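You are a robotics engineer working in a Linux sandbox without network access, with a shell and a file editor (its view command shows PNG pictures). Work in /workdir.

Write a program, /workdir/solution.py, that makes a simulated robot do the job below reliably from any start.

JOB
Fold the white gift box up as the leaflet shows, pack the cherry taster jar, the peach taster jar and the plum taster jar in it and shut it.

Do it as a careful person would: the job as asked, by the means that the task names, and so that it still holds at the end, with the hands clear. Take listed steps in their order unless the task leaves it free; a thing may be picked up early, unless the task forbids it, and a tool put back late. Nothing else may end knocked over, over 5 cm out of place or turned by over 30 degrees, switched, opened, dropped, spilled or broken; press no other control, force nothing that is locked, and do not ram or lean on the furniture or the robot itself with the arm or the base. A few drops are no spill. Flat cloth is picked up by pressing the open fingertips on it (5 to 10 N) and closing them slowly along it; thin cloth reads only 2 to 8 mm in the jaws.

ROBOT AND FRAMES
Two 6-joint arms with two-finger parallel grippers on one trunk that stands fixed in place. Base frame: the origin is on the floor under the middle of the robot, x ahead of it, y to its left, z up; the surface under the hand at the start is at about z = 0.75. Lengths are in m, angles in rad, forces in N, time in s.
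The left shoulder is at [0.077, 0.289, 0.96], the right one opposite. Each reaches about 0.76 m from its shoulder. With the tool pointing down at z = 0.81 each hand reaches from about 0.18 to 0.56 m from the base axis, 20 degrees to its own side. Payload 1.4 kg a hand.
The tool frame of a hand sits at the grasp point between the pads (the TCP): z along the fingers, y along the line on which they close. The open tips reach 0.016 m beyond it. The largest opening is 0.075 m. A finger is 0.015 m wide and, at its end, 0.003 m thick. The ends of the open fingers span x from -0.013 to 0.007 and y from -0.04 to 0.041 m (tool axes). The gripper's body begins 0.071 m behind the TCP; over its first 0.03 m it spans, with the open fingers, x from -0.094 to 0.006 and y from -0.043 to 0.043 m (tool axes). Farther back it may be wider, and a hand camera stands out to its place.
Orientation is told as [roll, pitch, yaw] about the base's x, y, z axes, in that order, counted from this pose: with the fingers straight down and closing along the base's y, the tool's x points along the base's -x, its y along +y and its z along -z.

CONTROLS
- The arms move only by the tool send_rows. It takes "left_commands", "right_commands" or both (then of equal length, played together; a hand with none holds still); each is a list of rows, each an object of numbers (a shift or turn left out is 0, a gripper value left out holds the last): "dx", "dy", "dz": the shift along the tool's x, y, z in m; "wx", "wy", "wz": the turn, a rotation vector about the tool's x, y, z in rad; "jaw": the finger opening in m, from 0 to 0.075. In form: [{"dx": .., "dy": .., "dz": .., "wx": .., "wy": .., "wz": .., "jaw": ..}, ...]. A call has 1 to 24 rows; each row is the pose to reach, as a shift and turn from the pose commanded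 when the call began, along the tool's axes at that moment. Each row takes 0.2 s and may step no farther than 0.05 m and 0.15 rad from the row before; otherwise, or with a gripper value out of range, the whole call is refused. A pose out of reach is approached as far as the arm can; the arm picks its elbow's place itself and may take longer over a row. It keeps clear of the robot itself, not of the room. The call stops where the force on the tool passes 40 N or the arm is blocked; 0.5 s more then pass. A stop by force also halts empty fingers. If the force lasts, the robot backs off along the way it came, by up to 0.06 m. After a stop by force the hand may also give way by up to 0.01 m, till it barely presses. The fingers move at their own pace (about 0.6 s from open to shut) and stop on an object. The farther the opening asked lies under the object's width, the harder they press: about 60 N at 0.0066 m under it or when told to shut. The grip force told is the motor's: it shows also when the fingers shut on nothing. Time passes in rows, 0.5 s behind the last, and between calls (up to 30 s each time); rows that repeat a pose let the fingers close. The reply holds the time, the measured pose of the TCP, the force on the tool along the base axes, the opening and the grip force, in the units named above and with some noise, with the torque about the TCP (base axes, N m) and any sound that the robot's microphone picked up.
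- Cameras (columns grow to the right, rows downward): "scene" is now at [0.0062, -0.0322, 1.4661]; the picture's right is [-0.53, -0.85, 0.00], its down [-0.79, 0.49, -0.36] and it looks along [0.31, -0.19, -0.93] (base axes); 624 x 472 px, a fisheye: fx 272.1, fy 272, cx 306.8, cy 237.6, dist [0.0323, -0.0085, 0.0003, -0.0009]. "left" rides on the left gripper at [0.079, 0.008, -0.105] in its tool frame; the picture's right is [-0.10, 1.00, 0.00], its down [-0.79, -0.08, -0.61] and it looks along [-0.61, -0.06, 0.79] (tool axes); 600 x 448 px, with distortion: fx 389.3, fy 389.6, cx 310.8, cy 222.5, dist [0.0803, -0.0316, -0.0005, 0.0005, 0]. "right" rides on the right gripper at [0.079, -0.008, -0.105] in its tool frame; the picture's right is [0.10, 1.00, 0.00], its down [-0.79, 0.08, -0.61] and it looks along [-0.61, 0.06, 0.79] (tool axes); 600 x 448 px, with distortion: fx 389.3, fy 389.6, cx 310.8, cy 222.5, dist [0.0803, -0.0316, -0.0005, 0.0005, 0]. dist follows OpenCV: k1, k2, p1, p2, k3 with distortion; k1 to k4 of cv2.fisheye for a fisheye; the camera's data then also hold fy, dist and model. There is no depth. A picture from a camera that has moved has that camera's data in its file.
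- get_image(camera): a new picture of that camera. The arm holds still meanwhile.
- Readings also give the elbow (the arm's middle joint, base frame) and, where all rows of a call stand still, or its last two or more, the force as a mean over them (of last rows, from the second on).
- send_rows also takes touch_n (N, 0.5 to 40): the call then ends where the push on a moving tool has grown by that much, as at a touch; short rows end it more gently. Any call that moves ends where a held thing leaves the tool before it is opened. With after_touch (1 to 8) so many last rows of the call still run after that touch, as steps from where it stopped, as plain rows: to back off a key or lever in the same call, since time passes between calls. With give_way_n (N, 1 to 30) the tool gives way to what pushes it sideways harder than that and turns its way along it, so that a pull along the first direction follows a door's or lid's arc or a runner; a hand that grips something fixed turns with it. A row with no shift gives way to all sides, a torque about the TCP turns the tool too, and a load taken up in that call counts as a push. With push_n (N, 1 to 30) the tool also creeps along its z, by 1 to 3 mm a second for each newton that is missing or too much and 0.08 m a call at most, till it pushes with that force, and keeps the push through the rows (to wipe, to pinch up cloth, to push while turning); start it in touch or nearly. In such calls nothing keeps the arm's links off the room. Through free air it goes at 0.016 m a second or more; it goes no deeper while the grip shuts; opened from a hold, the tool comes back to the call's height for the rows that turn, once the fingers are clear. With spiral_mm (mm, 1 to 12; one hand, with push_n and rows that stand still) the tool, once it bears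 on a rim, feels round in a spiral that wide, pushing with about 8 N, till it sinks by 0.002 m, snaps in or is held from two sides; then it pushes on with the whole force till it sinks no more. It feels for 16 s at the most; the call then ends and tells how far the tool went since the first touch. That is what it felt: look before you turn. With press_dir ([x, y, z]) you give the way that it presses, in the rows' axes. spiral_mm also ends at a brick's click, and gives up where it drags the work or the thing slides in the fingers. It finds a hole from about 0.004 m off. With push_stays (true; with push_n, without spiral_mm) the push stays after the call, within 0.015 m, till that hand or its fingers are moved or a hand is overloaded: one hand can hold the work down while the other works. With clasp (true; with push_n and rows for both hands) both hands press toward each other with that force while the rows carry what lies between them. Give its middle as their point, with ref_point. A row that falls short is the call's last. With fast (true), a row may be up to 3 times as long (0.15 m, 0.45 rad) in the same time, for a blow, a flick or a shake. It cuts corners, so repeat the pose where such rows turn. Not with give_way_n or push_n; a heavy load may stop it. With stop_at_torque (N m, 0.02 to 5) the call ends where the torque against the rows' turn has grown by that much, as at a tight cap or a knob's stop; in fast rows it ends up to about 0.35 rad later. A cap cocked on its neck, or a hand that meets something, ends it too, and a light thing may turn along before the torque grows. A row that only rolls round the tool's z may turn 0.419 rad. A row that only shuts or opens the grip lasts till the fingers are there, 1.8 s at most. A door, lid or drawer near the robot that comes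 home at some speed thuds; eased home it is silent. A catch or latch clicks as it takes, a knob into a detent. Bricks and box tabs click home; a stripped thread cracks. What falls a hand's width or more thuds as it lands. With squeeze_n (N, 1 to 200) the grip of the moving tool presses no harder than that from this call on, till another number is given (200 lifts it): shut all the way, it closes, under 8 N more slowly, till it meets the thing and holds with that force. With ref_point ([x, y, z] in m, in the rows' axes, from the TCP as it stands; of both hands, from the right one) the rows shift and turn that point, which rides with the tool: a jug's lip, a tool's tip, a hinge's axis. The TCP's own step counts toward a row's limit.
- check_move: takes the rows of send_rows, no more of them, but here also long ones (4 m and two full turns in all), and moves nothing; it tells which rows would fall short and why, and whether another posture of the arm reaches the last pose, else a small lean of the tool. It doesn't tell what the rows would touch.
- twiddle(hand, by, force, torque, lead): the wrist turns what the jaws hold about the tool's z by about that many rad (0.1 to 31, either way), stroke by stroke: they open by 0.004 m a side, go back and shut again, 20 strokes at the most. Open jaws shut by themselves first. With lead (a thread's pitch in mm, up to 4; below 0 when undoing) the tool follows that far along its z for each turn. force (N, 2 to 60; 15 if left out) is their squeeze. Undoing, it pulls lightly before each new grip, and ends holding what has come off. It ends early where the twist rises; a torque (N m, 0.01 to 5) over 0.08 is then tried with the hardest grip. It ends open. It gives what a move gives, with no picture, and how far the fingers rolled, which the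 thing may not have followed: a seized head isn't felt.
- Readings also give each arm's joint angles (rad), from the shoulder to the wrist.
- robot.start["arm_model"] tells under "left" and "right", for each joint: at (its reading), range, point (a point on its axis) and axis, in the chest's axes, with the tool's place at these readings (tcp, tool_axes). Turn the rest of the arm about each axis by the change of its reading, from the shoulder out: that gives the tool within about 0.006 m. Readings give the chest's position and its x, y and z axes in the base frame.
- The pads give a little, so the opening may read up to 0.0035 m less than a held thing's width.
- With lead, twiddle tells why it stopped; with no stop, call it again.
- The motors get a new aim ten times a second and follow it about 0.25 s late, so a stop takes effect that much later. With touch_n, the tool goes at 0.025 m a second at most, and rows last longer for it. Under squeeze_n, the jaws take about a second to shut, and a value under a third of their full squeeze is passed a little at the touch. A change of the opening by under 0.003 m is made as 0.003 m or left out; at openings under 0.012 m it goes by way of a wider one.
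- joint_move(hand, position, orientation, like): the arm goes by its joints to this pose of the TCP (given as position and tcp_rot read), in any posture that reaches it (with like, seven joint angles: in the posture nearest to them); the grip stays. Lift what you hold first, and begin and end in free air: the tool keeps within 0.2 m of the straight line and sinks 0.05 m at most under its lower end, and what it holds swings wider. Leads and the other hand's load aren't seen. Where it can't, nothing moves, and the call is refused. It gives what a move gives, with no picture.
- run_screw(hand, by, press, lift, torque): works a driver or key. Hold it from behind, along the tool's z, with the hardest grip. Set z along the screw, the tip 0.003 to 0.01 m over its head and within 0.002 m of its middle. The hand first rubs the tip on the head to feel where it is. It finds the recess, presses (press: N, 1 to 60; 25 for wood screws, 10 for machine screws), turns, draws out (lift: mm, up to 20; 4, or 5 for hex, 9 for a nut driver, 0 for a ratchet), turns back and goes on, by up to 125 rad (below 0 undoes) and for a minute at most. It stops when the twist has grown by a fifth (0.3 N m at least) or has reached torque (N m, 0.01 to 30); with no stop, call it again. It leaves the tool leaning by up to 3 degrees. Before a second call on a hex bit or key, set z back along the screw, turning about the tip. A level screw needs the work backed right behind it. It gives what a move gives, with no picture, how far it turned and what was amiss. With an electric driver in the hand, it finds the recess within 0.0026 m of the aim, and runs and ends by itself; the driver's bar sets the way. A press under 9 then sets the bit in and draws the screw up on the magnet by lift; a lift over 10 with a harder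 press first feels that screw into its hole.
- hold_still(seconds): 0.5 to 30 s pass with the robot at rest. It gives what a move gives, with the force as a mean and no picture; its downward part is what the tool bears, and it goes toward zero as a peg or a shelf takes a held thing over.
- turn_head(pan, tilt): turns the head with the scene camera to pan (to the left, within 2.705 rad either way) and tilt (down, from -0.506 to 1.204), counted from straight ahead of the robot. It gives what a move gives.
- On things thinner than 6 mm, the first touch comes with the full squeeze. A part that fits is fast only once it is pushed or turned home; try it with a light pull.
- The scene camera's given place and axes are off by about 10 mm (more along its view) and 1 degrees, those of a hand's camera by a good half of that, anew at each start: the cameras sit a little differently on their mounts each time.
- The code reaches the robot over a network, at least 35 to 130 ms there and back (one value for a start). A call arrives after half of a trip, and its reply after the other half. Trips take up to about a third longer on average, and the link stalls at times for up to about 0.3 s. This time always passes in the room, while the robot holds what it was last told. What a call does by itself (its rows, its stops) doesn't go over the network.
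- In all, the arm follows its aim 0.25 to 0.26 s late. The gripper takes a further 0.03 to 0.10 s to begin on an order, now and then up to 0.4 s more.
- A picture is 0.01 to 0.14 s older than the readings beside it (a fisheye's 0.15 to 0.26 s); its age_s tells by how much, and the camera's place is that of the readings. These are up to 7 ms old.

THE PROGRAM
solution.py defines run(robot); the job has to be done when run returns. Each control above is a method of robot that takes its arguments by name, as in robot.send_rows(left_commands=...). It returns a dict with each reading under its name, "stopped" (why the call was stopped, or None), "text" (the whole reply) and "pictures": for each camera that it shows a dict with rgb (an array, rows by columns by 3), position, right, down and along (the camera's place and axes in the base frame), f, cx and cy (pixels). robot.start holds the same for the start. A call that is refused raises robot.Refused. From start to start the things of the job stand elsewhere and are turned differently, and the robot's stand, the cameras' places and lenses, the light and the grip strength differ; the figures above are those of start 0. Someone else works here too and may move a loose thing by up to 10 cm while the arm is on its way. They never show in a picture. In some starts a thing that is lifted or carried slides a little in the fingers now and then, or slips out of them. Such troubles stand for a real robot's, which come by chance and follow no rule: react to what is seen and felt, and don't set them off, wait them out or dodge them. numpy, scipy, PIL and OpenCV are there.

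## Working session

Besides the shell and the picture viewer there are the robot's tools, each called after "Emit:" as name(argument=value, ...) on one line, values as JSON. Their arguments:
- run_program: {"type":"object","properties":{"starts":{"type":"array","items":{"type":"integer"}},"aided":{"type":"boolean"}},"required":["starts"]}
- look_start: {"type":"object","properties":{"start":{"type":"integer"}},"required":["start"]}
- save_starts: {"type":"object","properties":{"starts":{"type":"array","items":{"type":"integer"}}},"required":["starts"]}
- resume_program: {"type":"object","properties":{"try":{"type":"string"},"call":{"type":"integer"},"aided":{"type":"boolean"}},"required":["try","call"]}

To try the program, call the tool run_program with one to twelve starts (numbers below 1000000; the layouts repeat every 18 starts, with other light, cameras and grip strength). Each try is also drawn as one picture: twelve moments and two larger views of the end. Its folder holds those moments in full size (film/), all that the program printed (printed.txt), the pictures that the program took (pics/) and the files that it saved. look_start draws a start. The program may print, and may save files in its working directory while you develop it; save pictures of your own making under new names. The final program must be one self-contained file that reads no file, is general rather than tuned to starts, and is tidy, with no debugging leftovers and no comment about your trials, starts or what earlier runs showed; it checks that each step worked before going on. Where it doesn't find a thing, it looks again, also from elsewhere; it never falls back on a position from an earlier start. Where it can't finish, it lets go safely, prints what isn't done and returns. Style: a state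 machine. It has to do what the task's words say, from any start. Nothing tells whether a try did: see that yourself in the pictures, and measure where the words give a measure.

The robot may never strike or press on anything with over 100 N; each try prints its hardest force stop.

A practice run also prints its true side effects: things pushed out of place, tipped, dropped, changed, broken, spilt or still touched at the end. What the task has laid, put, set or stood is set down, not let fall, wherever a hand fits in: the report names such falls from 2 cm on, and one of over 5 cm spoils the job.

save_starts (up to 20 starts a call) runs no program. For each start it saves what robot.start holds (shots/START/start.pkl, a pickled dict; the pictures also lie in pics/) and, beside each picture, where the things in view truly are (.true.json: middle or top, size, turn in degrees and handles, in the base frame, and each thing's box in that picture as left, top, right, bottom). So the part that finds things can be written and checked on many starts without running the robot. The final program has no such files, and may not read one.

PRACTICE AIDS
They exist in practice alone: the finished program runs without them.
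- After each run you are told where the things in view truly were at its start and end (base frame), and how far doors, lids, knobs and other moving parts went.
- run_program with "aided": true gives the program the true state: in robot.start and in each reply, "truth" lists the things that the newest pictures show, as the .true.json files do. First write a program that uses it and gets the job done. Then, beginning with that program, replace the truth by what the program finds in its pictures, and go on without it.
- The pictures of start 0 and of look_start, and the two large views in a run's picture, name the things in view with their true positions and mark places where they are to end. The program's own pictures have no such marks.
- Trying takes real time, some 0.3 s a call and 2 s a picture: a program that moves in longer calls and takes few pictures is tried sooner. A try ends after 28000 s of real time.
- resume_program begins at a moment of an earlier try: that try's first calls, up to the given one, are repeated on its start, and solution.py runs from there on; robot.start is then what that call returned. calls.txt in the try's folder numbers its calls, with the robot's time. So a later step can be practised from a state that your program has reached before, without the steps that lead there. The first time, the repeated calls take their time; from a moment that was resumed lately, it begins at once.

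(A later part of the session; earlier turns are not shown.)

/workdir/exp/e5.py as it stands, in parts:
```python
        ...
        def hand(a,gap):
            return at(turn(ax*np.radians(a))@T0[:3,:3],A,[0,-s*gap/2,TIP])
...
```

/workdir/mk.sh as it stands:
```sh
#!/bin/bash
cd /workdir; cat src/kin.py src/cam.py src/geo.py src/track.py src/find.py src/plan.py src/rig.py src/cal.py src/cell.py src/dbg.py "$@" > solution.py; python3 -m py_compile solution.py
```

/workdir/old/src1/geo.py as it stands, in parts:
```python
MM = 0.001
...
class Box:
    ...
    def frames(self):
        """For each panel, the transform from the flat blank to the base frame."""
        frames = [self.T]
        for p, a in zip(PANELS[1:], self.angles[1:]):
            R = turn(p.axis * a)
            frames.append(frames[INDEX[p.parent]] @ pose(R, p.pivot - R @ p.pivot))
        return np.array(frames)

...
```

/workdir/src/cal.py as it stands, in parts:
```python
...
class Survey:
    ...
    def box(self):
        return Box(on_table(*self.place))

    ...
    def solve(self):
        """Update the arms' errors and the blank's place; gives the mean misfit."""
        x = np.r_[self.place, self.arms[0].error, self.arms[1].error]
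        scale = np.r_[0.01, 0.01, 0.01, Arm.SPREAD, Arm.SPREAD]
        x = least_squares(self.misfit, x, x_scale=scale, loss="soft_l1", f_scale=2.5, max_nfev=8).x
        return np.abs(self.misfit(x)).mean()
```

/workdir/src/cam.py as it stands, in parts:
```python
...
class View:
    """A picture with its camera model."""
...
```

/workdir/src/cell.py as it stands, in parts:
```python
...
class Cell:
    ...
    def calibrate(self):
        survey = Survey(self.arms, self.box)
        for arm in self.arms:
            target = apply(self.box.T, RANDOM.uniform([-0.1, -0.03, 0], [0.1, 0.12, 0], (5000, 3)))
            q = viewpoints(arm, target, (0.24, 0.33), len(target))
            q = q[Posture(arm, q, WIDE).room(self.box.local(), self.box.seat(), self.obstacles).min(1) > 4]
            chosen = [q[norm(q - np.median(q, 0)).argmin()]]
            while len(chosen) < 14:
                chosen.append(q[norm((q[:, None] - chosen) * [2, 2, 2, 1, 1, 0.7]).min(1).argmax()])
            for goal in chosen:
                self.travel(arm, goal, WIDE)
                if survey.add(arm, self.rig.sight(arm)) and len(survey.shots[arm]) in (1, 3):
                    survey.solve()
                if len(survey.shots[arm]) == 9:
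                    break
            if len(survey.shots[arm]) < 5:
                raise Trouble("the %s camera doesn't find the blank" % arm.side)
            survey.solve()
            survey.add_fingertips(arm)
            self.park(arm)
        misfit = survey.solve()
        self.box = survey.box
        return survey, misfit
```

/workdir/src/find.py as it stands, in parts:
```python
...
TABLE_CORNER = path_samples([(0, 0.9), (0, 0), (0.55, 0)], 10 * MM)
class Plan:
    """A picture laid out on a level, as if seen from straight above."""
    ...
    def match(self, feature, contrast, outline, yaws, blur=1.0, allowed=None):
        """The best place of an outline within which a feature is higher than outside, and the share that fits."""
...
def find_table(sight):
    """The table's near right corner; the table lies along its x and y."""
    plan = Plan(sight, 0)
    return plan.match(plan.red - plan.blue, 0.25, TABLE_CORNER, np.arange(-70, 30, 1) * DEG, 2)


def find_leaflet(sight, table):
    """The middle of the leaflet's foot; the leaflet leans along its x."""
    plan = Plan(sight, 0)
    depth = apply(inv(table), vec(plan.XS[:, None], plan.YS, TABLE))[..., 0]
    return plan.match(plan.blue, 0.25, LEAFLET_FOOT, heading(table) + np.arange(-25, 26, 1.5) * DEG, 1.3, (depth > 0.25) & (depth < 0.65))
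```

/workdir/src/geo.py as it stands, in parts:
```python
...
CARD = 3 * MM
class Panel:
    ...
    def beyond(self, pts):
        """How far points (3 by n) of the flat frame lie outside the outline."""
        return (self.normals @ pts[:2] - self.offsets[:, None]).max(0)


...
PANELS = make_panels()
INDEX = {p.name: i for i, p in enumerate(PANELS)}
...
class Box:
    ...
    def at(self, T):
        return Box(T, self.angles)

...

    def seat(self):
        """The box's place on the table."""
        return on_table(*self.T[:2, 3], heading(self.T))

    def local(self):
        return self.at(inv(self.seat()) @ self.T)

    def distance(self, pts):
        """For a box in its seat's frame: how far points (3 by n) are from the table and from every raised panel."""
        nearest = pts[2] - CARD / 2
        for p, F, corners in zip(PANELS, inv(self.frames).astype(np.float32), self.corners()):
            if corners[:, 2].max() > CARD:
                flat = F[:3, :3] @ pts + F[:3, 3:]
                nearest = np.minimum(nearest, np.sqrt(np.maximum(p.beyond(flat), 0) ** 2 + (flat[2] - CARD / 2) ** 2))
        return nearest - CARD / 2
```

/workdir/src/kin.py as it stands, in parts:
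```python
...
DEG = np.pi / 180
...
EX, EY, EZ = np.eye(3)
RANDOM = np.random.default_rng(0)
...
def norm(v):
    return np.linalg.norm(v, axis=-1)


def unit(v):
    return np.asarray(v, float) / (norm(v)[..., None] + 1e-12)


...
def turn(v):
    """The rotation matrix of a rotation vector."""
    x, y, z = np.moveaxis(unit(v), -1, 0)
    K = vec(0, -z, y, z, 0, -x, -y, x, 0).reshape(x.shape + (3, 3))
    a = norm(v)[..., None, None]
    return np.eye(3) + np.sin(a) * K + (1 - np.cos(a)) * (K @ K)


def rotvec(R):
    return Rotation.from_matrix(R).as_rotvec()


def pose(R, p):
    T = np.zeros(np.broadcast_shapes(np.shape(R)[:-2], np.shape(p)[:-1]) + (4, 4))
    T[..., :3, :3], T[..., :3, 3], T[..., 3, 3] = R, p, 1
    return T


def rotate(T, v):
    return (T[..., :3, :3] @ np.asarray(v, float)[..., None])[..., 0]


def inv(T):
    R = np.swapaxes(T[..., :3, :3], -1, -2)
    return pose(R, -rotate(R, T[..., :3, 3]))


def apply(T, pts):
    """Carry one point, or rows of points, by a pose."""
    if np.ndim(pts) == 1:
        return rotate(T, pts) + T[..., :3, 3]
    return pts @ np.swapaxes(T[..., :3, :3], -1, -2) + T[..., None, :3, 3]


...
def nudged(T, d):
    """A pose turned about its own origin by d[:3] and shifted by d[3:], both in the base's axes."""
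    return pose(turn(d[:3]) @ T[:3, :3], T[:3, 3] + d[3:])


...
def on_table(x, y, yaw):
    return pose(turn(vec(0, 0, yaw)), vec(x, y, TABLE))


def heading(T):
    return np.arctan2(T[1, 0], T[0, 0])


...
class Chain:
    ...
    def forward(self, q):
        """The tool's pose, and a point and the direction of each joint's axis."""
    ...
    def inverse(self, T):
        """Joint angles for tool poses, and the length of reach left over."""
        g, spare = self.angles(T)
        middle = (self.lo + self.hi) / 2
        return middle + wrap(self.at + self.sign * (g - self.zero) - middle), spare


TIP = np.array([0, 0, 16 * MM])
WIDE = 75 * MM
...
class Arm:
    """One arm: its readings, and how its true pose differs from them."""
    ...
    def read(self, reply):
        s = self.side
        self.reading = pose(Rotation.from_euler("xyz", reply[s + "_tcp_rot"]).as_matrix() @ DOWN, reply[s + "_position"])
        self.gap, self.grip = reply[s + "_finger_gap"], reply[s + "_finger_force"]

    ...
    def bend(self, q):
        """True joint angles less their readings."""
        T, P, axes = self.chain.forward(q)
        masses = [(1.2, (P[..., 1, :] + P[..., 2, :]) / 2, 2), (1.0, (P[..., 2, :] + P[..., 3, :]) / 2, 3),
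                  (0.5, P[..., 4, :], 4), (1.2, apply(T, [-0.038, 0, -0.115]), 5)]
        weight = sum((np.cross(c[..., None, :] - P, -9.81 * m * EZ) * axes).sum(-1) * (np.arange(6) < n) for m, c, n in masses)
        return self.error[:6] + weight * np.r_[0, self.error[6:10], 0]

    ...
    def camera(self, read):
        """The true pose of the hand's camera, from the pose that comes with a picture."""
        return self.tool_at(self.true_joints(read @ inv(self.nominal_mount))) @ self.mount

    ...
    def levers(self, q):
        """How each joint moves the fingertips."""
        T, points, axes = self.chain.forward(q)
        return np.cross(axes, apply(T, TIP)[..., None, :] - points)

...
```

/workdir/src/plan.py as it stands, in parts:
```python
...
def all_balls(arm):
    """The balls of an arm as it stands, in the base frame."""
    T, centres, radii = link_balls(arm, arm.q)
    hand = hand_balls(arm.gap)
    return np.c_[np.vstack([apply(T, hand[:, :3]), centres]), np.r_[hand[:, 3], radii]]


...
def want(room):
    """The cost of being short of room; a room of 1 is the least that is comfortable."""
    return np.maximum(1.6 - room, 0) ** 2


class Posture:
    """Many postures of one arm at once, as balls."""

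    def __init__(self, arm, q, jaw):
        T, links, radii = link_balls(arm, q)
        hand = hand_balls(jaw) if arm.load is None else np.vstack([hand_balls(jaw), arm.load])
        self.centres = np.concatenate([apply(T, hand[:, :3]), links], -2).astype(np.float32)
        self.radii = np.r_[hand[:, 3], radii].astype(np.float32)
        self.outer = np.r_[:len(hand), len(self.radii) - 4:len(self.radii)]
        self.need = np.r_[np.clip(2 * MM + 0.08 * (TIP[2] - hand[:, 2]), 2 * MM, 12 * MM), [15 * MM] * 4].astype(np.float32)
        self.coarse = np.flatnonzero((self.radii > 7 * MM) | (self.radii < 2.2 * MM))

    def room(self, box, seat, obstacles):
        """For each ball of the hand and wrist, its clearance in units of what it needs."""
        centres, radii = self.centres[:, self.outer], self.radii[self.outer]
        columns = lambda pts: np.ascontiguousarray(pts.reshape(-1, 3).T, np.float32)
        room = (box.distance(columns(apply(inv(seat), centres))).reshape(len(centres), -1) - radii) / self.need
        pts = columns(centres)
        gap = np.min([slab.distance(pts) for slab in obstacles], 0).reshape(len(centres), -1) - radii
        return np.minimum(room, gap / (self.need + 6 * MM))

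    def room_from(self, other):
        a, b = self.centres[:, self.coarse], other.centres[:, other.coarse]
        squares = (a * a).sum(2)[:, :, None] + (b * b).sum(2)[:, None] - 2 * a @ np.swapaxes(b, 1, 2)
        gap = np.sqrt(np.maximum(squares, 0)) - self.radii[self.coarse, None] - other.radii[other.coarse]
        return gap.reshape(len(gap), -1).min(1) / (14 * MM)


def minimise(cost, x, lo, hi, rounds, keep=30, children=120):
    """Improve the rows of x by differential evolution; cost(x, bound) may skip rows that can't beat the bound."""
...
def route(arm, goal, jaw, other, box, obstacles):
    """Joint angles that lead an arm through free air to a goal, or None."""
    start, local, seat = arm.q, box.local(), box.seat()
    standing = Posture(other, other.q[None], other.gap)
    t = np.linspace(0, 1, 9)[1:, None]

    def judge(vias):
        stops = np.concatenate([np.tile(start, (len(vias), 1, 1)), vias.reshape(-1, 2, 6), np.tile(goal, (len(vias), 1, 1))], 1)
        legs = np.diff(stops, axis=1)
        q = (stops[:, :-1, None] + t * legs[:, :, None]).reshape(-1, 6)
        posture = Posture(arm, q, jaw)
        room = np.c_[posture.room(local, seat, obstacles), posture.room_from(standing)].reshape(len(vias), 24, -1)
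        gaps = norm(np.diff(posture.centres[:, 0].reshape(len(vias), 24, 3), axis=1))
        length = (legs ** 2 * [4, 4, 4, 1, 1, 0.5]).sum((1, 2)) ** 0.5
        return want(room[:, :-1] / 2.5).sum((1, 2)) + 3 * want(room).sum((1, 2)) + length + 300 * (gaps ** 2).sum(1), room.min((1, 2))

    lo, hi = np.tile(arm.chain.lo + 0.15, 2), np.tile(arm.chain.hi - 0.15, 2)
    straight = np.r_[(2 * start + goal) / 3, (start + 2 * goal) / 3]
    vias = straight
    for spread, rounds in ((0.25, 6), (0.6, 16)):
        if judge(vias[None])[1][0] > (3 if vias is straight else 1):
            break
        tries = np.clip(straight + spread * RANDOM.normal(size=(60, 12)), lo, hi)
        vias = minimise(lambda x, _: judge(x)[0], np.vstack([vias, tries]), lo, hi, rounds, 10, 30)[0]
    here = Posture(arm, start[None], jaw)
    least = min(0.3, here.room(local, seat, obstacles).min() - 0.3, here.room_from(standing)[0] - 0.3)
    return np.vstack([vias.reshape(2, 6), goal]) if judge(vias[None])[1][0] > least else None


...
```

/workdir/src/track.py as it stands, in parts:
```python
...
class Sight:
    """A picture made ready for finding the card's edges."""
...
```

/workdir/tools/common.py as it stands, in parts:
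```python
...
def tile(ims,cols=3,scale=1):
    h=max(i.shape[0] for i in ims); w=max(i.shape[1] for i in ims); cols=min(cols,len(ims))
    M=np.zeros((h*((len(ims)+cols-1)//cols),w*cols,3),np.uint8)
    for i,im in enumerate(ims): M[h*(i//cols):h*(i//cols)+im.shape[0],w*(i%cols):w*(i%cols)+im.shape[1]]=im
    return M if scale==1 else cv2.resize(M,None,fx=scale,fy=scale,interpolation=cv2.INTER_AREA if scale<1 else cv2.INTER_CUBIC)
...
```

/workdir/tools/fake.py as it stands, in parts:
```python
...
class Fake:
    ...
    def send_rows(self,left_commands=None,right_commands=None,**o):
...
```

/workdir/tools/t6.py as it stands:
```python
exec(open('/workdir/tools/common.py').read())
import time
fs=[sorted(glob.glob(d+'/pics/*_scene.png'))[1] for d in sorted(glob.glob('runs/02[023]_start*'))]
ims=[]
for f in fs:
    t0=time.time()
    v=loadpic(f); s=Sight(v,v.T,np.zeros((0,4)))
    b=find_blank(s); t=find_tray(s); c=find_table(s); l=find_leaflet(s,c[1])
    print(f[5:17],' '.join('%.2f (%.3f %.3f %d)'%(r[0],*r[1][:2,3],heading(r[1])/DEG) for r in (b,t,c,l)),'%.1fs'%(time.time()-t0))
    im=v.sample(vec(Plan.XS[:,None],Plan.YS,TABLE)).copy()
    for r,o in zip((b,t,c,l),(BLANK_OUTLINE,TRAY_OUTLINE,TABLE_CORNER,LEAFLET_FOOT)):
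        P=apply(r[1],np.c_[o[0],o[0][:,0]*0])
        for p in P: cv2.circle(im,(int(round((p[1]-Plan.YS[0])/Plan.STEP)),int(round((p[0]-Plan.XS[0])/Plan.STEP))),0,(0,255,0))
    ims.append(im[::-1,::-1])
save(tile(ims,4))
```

View /workdir/view/a.png

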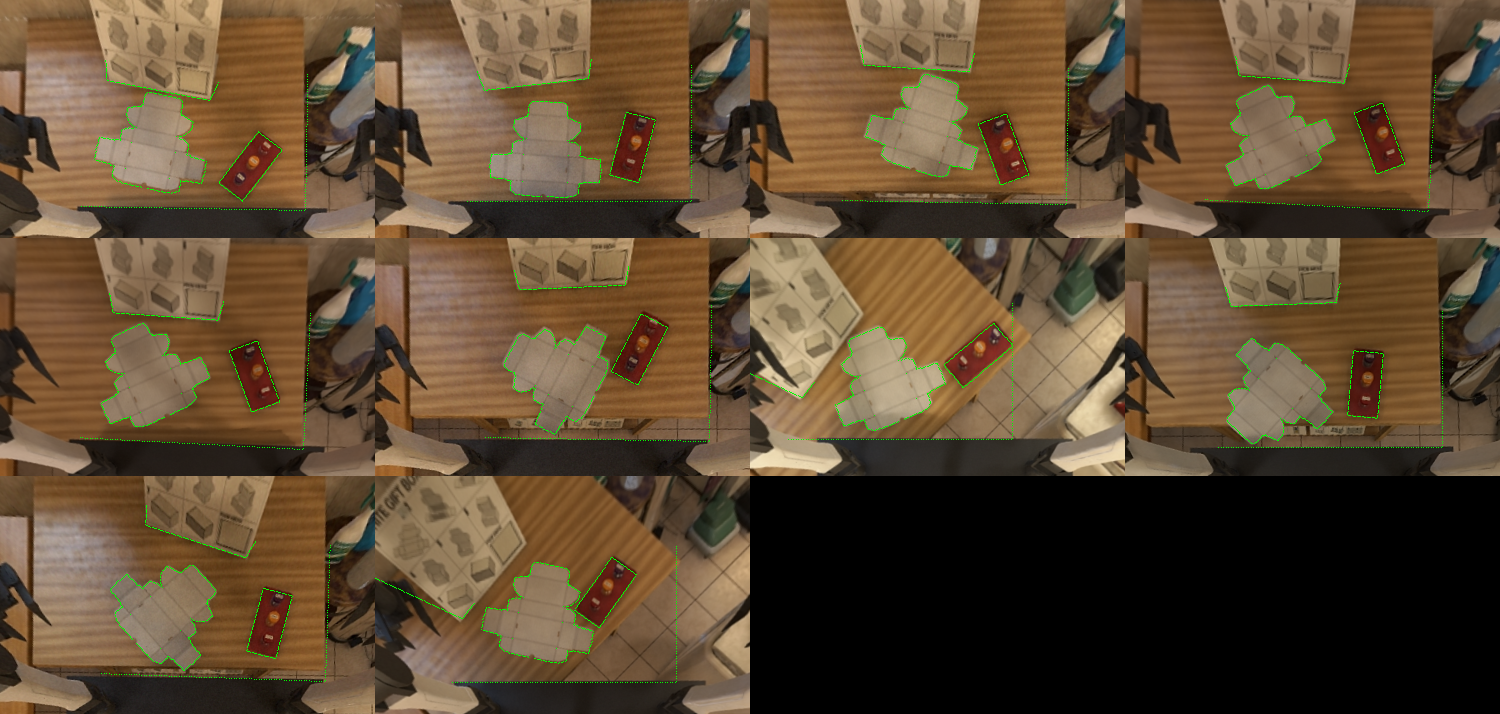

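```bash
cd /workdir && python3 - <<'E'
s=open('src/find.py').read()
s=s.replace('''    plan = Plan(sight, 0)
    return plan.match(plan.red - plan.blue, 0.25, TABLE_CORNER, np.arange(-70, 30, 1) * DEG, 2)''','''    plan = Plan(sight, 0)
    plan.clear[plan.XS < 0.215] *= 0.3
    return plan.match(plan.red - plan.blue, 0.25, TABLE_CORNER, np.arange(-60, 60, 1.5) * DEG, 2)''')
s=s.replace("np.arange(-25, 26, 1.5) * DEG, 1.3, (depth > 0.25) & (depth < 0.65))","np.arange(-30, 31, 1.5) * DEG, 1.3, (depth > 0.3) & (depth < 0.7))")
open('src/find.py','w').write(s)
E
sed -i 's/save(tile(ims,4))/save(tile(ims,5,0.8))/' tools/t6.py; python3 tools/t6.py
```

```text
020_start1/p 0.86 (0.358 0.196 -102) 0.95 (0.334 -0.204 52) 0.45 (0.158 -0.424 -1) 0.86 (0.638 0.164 -10) 5.9s
020_start14/ 0.93 (0.326 0.116 -92) 0.98 (0.410 -0.232 74) 0.47 (0.194 -0.468 0) 0.85 (0.662 0.152 5) 6.2s
020_start15/ 0.94 (0.430 0.112 -107) 0.98 (0.402 -0.216 -69) 0.69 (0.222 -0.476 0) 0.96 (0.726 0.132 -2) 8.2s
020_start2/p 0.93 (0.390 0.176 -64) 0.98 (0.446 -0.220 -69) 0.44 (0.154 -0.416 -2) 0.99 (0.686 0.136 -4) 7.4s
022_start2/p 0.93 (0.390 0.176 -64) 0.98 (0.446 -0.220 -69) 0.43 (0.154 -0.416 -2) 0.99 (0.686 0.136 -4) 7.2s
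022_start7/p 0.89 (0.430 0.016 -27) 0.86 (0.554 -0.260 62) 0.58 (0.274 -0.548 0) 0.97 (0.802 0.008 2) 6.7s
022_start8/p 0.93 (0.374 0.236 -67) 0.97 (0.530 -0.116 39) 0.68 (0.602 -0.340 43) 0.99 (0.526 0.468 52) 7.2s
023_start0/p 0.92 (0.418 0.160 47) 0.98 (0.414 -0.164 84) 0.57 (0.246 -0.472 0) 0.99 (0.734 0.164 1) 6.4s
023_start6/p 0.87 (0.414 0.176 -137) 0.97 (0.410 -0.280 74) 0.69 (0.222 -0.516 0) 0.98 (0.738 0.016 -17) 8.2s
023_start9/p 0.92 (0.382 0.148 -102) 0.95 (0.534 -0.124 54) 0.71 (0.658 -0.432 44) 0.94 (0.582 0.316 50) 7.2s
```

View /workdir/view/a.png

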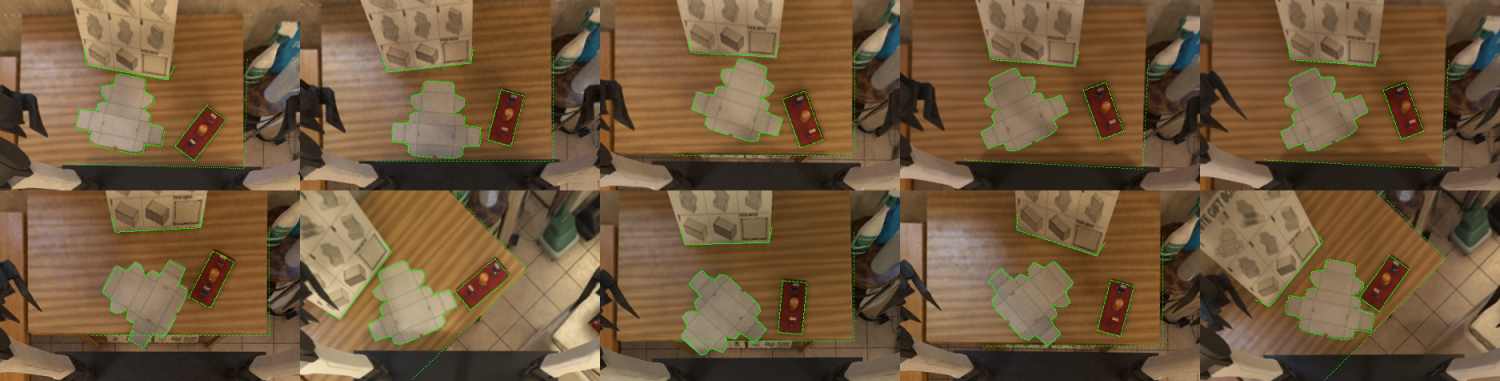

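```bash
cd /workdir && cat exp/e8.py; cat exp/e11.py | head -40; grep -n "def " old/src1/rig*.py src/rig0.py | head -40
```

```text
def run(robot):
    rig=Rig(robot); L,R=rig.left,rig.right
    rig.take(robot.turn_head(pan=0.6,tilt=1.2))
    truth(robot.start)
    B=true_box(); Rb=B[:3,:3]
    P=lambda x,y,z: apply(B,np.array([x,y,z])/1000)
    rig.jump(L,pose(from_rpy([0,0,0]),[0.33,0.35,0.95]))
    RR=Rb@frame([-0.45,0.0,-1],[1,0,0])
    T=at(RR,P(65,-45,3))
    rig.jump(R,shifted(T,[0,0,0.08])); rig.go(R,shifted(T,[0,0,0.015]),jaw=0.07)
    rig.go(R,[T,pressed(R,T,[0,0,-18])],speed=0.05,rest=1)
    rig.go(R,pressed(R,R.now,[0,0,-22]),speed=0.05,rest=1); note(rig,'hold',R,B)
    for name,hinge,out,length,hint,tilt,N in (('ear',[-90,-76,1.5],[-1,0,0],47,[0,-1,0],10,10),):
        out=np.array(out,float); hinge=np.array(hinge); ax=Rb@np.cross(out,EZ)
        RL=Rb@frame(-out*np.tan(np.radians(tilt))-EZ,hint); jaw=0.04
        pt=np.array([0,-np.sign(RL[2,1])*jaw/2,TIP])
        rad=lambda a: Rb@(out*np.cos(np.radians(a))+EZ*np.sin(np.radians(a)))
        T=at(RL,P(*hinge)+rad(0)*(length+12)/1000-[0,0,0.0015],pt)
        rig.jump(L,shifted(T,[0,0,0.06])); rig.go(L,shifted(T,[0,0,0.02]),jaw=jaw); rig.look('scene')
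        rig.go(L,[shifted(T,[0,0,0.01]),T,pressed(L,T,[0,0,-4],pt)],speed=0.04,rest=1); note(rig,'down',L,B)
        z=apply(L.now,pt)[2]
        E=P(*hinge)+rad(0)*length/1000; E[2]=z
        T=at(RL,E,pt)
        rig.go(L,[pressed(L,T,-2*EZ-2*rad(0),pt),pressed(L,T,-2*EZ-N*rad(0),pt)],speed=0.03,rest=1); note(rig,'edge',L,B)
        E=apply(L.now,pt); H=E-rad(0)*length/1000; R1=L.now[:3,:3]
        arc=lambda a: pressed(L,at(RL,H+rad(a)*length/1000,pt),-N*rad(a)+1.5*rad(a+90),pt)
        for a in (0,20,30,40,50):
            rig.go(L,[arc(max(a-5,0)),arc(a)],speed=0.02,rest=1); note(rig,'lift %d'%a,L,B)
        rig.go(L,at(RL,H+rad(50)*(length+25)/1000,pt),speed=0.05,rest=2); note(rig,'off',L,B)
        RL=Rb@frame(-out*np.tan(np.radians(25))-EZ,hint)
        tip=lambda r,a:at(RL,H+rad(a)*r/1000)
        rig.go(L,[tip(length+30,30),tip(length+20,0)],speed=0.05,rest=1,jaw=0); note(rig,'low',L,B)
        for top in (50,75,100,130,160):
            rig.go(L,[tip(length-17,a) for a in np.linspace(0,top,8)],speed=0.06,rest=1); note(rig,'fold %d'%top,L,B)
            rig.go(L,[tip(length-17,a) for a in np.linspace(top,5,8)],speed=0.1,rest=1); note(rig,'off',L,B)
        rig.take(robot.hold_still(seconds=15)); note(rig,'later')
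        rig.look('left')
    dump()
def run(robot):
    import pickle
    rig=Rig(robot); L,R=rig.left,rig.right
    rig.take(robot.turn_head(pan=0.2,tilt=1.2))
    truth(robot.start); B=true_box()
    rng=np.random.default_rng(1); data=[]
    park={L:pose(from_rpy([0,0,0]),[0.24,0.45,0.98]),R:pose(from_rpy([0,0,0]),[0.24,-0.45,0.98])}
    for h in (R,L): rig.jump(h,park[h])
    data.append(dict(side='scene',view=rig.look('scene').__dict__))
    for h in (L,R):
        n=0
        while n<16:
            z=unit([rng.uniform(-0.3,0.9),rng.uniform(-0.9,0.9),-1]); yaw=rng.uniform(-1.7,1.7)
            RR=frame(z,[-np.cos(yaw),-np.sin(yaw),0])
            T=at(RR,B[:3,3]+[rng.uniform(-.1,.12),rng.uniform(-.2,.2),rng.uniform(0.05,0.16)])
            b=hand_balls(0.075); X=apply(T,b[:,:3])
            if h.chain.inverse(T)[1]<0.1 or (X[:,2]-b[:,3]).min()<0.81 or (X[:,0]-b[:,3]).min()<0.18 or X[:,0].max()>0.58: continue
            eye=apply(T,[0.079,0,-0.105]); d=T[:3,:3]@[-0.45,0,0.89]; hit=apply(inv(B),eye+d*(0.75-eye[2])/d[2])
            if abs(hit[0])>0.2 or not -0.12<hit[1]<0.2: continue
            try: rig.jump(h,T)
            except robot.Refused as e: print(e); continue
            rig.go(h,T,jaw=[0.075,0.0,0.03,0.075][n%4],rest=2)
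            v=rig.look(h.side); n+=1
            data.append(dict(side=h.side,view=v.__dict__,q=h.q.copy(),now=h.now.copy(),aim=h.aim.copy(),gap=h.gap))
        rig.jump(h,park[h])
    truth(rig.lastpic)
    pickle.dump(dict(B=B,B1=true_box(),data=data,start={k:v for k,v in robot.start.items() if k!='pictures'}),open('cal.pkl','wb'))
old/src1/rig0.py:8:    def __init__(self, start, side):
old/src1/rig0.py:15:    def read(self, r):
old/src1/rig0.py:26:    def __init__(self, robot):
old/src1/rig0.py:32:    def take(self, r):
old/src1/rig0.py:38:    def jump(self, h, T):
old/src1/rig0.py:44:    def rows(self, plan, **opts):
old/src1/rig0.py:62:    def go(self, h, way, jaw=None, speed=0.12, spin=0.6, rest=0, **opts):
old/src1/rig0.py:83:    def look(self, camera):
old/src1/rig0.py:89:def frame(z, x_hint):
old/src1/rig0.py:95:def at(R, p, point=(0, 0, TIP)):
old/src1/rig0.py:99:def shifted(T, d):
old/src1/rig0.py:106:def pressed(h, T, F, point=(0, 0, TIP)):
old/src1/rig0.py:114:def push_of(h):
src/rig0.py:8:    def __init__(self, start, side):
src/rig0.py:15:    def read(self, r):
src/rig0.py:26:    def __init__(self, robot):
src/rig0.py:32:    def take(self, r):
src/rig0.py:38:    def jump(self, h, T):
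src/rig0.py:44:    def rows(self, plan, **opts):
src/rig0.py:62:    def go(self, h, way, jaw=None, speed=0.12, spin=0.6, rest=0, **opts):
src/rig0.py:83:    def look(self, camera):
src/rig0.py:89:def frame(z, x_hint):
src/rig0.py:95:def at(R, p, point=(0, 0, TIP)):
src/rig0.py:99:def shifted(T, d):
src/rig0.py:106:def pressed(h, T, F, point=(0, 0, TIP)):
src/rig0.py:114:def push_of(h):
```

```bash
cd /workdir && python3 - <<'E'
s=open('src/geo.py').read()
a=s.index('    def seat(self):')
s=s[:a]+'''    def seat(self):
        """Where the floor lies when it is pressed flat on the table."""
        normal = self.T[:3, 2]
        level = turn(unit(np.cross(normal, EZ)) * np.arccos(min(normal[2], 1))) @ self.T[:3, :3]
        low = np.array([0, -np.sign(self.T[2, 1]) * 51.5 * MM, 0])
        return on_table(*(apply(self.T, low) - level @ low)[:2], heading(level))

    def flat(self, name="floor"):
        """The box in the frame of its seat, with one panel lying on the table."""
        return self.at(inv(self.frames[INDEX[name]]) @ self.T)

    def local(self):
        return self.at(inv(self.seat()) @ self.T)

    def distance(self, pts, touched=(), free=False):
        """How far points (3 by n) in the seat's frame are from the table and from every raised panel."""
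        nearest = pts[2] - CARD / 2
        for p, F, corners in zip(PANELS, inv(self.frames).astype(np.float32), self.corners()):
            if corners[:, 2].max() > CARD:
                flat = F[:3, :3] @ pts + F[:3, 3:]
                gap = np.sqrt(np.maximum(p.beyond(flat), 0) ** 2 + (flat[2] - CARD / 2) ** 2)
                nearest = np.minimum(nearest, gap + free if p.name in touched else gap)
        return nearest - CARD / 2
'''
open('src/geo.py','w').write(s)
s=open('src/plan.py').read()
s=s.replace('''    def room(self, box, seat, obstacles):
        """For each ball of the hand and wrist, its clearance in units of what it needs."""
        centres, radii = self.centres[:, self.outer], self.radii[self.outer]
        columns = lambda pts: np.ascontiguousarray(pts.reshape(-1, 3).T, np.float32)
        room = (box.distance(columns(apply(inv(seat), centres))).reshape(len(centres), -1) - radii) / self.need
        pts = columns(centres)
        gap = np.min([slab.distance(pts) for slab in obstacles], 0).reshape(len(centres), -1) - radii
        return np.minimum(room, gap / (self.need + 6 * MM))
''','''    def room_at(self, box, seat, touched=(), depth=0):
        """Each outer ball's clearance from the box, in units of its need; the fingers' ends may touch some panels."""
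        centres = apply(inv(seat), self.centres[:, self.outer])
        gap = box.distance(columns(centres), touched, np.tile(self.depth < depth, len(centres)))
        return (gap.reshape(len(centres), -1) - self.radii[self.outer]) / self.need

    def room_among(self, obstacles):
        pts = columns(self.centres[:, self.outer])
        gap = np.min([slab.distance(pts) for slab in obstacles], 0).reshape(len(self.centres), -1)
        return (gap - self.radii[self.outer]) / (self.need + 6 * MM)

    def room(self, box, obstacles):
        return np.minimum(self.room_at(box.local(), box.seat()), self.room_among(obstacles))
''')
s=s.replace('''        self.need = np.r_[np.clip(2 * MM + 0.08 * (TIP[2] - hand[:, 2]), 2 * MM, 12 * MM), [15 * MM] * 4].astype(np.float32)
''','''        self.depth = np.r_[TIP[2] - hand[:, 2], [0.2] * 4]
        self.need = np.clip(2 * MM + 0.08 * self.depth, 2 * MM, 14 * MM).astype(np.float32)
''')
s=s.replace('''class Posture:''','''def columns(pts):
    return np.ascontiguousarray(pts.reshape(-1, 3).T, np.float32)


class Posture:''')
s=s.replace("start, local, seat = arm.q, box.local(), box.seat()","start = arm.q")
s=s.replace("posture.room(local, seat, obstacles)","posture.room(box, obstacles)").replace("here.room(local, seat, obstacles)","here.room(box, obstacles)")
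open('src/plan.py','w').write(s)
s=open('src/cell.py').read()
s=s.replace("room(self.box.local(), self.box.seat(), self.obstacles)","room(self.box, self.obstacles)")
open('src/cell.py','w').write(s)
E
cat > src/rig.py <<'E'


# ---------------------------------------------------------------- the robot

class Rig:
    """Moves the arms along paths of true joint angles, and takes pictures."""

    def __init__(self, robot):
        self.robot = robot
        self.arms = [Arm(robot.start, side) for side in ("left", "right")]
        self.scene_error = np.zeros(6)
        self.reply = robot.start

    def other(self, arm):
        return self.arms[arm is self.arms[0]]

    def take(self, reply):
        self.reply = reply
        for arm in self.arms:
            arm.read(reply)
        return reply

    def rows(self, ways, speed):
        """For each arm its pose and opening in every row, along straight lines between the aims of its joints."""
        stops = np.arange(len(next(iter(ways.values()))))
        along = lambda way, t: np.stack([np.interp(t, stops, k) for k in way.T], -1)
        t, steps = np.linspace(0, stops[-1], 16 * stops[-1] + 1), []
        for arm, way in ways.items():
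            fine = along(way, t)
            T = arm.chain.forward(fine[:, :6])[0]
            steps += [norm(np.diff(T[:, :3, 3], axis=0)) / (0.2 * speed),
                      norm(rotvec(T[1:, :3, :3] @ np.swapaxes(T[:-1, :3, :3], 1, 2))) / min(0.13, 1.2 * speed),
                      np.abs(np.diff(fine[:, :6], axis=0)).max(1) / 0.16, np.abs(np.diff(fine[:, 6])) / 0.02]
        count = np.r_[0, np.cumsum(np.max(steps, 0) + 1e-6)]
        t = np.interp(np.linspace(0, count[-1], int(count[-1]) + 2)[1:], count, t)
        paths = {arm: along(way, t) for arm, way in ways.items()}
        return {arm: list(zip(arm.chain.forward(path[:, :6])[0], path[:, 6])) for arm, path in paths.items()}

    def move_together(self, motions, speed=0.18, rest=0, **options):
        """Take arms through joint angles, leaning on the soft joints so that the fingertips exert given forces."""
        ways = {}
        for arm, (qs, jaws, forces) in motions.items():
            aims = np.vstack([arm.chain.inverse(arm.aim)[0], qs - arm.bend(qs) + arm.give(qs, forces)])
            ways[arm] = np.c_[aims, np.r_[arm.jaw, np.broadcast_to(jaws, len(qs))]]
        steps = {arm: rows + rows[-1:] * rest for arm, rows in self.rows(ways, speed).items()}
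        while any(steps.values()):
            commands = {}
            for arm, rows in steps.items():
                back, sent, last = inv(arm.aim), [], rows[-1][1]
                for arm.aim, jaw in rows[:24]:
                    D = back @ arm.aim
                    sent.append(dict(zip(("dx", "dy", "dz", "wx", "wy", "wz"), map(float, np.r_[D[:3, 3], rotvec(D[:3, :3])]))))
                    if abs(jaw - arm.jaw) > 4 * MM or (jaw == last and jaw != arm.jaw):
                        sent[-1]["jaw"] = arm.jaw = float(np.clip(jaw, 0, WIDE))
                commands[arm.side + "_commands"] = sent
                del rows[:24]
            if self.take(self.robot.send_rows(**commands, **options))["stopped"]:
                for arm in motions:
                    arm.aim = arm.reading
                return False
        return True

    def move(self, arm, qs, jaws=None, forces=np.zeros(3), **options):
        return self.move_together({arm: (np.atleast_2d(qs), arm.jaw if jaws is None else jaws, forces)}, **options)

    def sight(self, arm=None):
        """A picture from a hand's camera, or from the scene camera, with the camera's true pose."""
        name = arm.side if arm else "scene"
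        self.picture = self.robot.get_image(camera=name)
        view = View(self.picture["pictures"][name])
        T = arm.camera(view.T) if arm else nudged(view.T, self.scene_error)
        return Sight(view, T, np.vstack([all_balls(a) for a in self.arms]))
E
cat > src/step.py <<'E'


# ---------------------------------------------------------------- planning a step for one or two hands

class Key:
    """A pose of a hand in the frame of the box's seat, for many candidate plans at once."""

    def __init__(self, T, jaw, box, force=np.zeros(3), touched=(), depth=30 * MM):
        self.T, self.jaw, self.box, self.touched, self.depth = T, jaw, box, touched, depth
        self.force = np.broadcast_to(force, T.shape[:-2] + (3,))


class Job:
    """What the hands do in one step: the motions of a holding and a working hand, and the search for their details."""

    def __init__(self, cell, *motions):
        self.cell, self.motions = cell, motions
        self.lo, self.hi = np.array([b for m in motions for b in m.bounds], float).T
        self.cuts = np.cumsum([len(m.bounds) for m in motions])

    def keys(self, x):
        return [m.keys(*part) for m, part in zip(self.motions, np.split(x.T, self.cuts))]

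    def reach(self, arms, seats, all_keys):
        """The joint angles at all keys, what their nearness to limits costs, and the least leeway."""
        qs, cost, least = [], 0, np.inf
        for arm, keys in zip(arms, all_keys):
            q, leeway = arm.solve(seats @ np.array([key.T for key in keys]))
            give = arm.give(q, rotate(seats, np.array([key.force for key in keys])))
            leeway = np.minimum(leeway, arm.leeway(q + give))
            lag = norm((arm.levers(q) * give[..., None]).sum(-2))
            leeway = np.minimum(leeway, 10 * (68 * MM - lag))
            jumps = np.maximum(abs(np.diff(q, axis=0)) - 0.7, 0).sum((0, 2))
            cost = cost + want(leeway / 0.1).sum(0) + 10 * jumps
            least = np.minimum(least, leeway.min(0) - jumps / 10)
            qs.append(q)
        return qs, cost, least / 0.05

    def rooms(self, arms, seats, all_keys, qs):
        rooms, held = [], None
        for arm, keys, q in zip(arms, all_keys, qs):
            for key, joints in zip(keys, q):
                posture = Posture(arm, joints, key.jaw)
                rooms += [posture.room_at(key.box, seats, key.touched, key.depth), posture.room_among(self.cell.obstacles)]
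                if held:
                    rooms += [posture.room_from(held[0])[:, None], held[0].room_at(key.box, seats, held[1].touched, held[1].depth)]
            held = posture, key
        return np.concatenate(rooms, 1)

    def judge(self, arms, x, bound):
        """The cost of candidate plans, each with the seat's x, y and yaw at its end, and how much room they leave."""
        seats = on_table(*x[:, -3:].T)
        qs, cost, least = self.reach(arms, seats, self.keys(x))
        cost += sum(m.cost(*part) for m, part in zip(self.motions, np.split(x.T, self.cuts)))
        cost += self.cell.seat_cost(seats)
        live = np.flatnonzero((cost < bound) & (least > -1))
        cost += 1000
        if len(live):
            room = self.rooms(arms, seats[live], self.keys(x[live]), [q[:, live] for q in qs])
            cost[live] += want(room).sum(1) - 1000
            least[live] = np.minimum(least[live], room.min(1))
        return cost, least

    def search(self, arms, roam=0.0, rounds=40):
        """The best plan found for these arms, with the box where it is or up to a distance away."""
        seat = self.cell.box.seat()
        here, span = np.r_[seat[:2, 3], heading(seat)], roam * np.array([1, 1, 10])
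        lo, hi = np.r_[self.lo, here - span], np.r_[self.hi, here + span]
        x = RANDOM.uniform(lo, hi, (1500, len(lo)))
        x = minimise(lambda x, bound: self.judge(arms, x, bound if bound < np.inf else 0)[0] if bound == np.inf
                     else self.judge(arms, x, bound)[0], x, lo, hi, rounds)[0]
        cost, least = self.judge(arms, x[None], np.inf)
        return Choice(self, arms, x, cost[0], least[0])


class Choice:
    def __init__(self, job, arms, x, cost, room):
        self.job, self.arms, self.x, self.cost, self.room = job, arms, x, cost, room
        self.seat = on_table(*x[-3:])
        self.parts = np.split(x, job.cuts)
E
```

```text
(no output)
```

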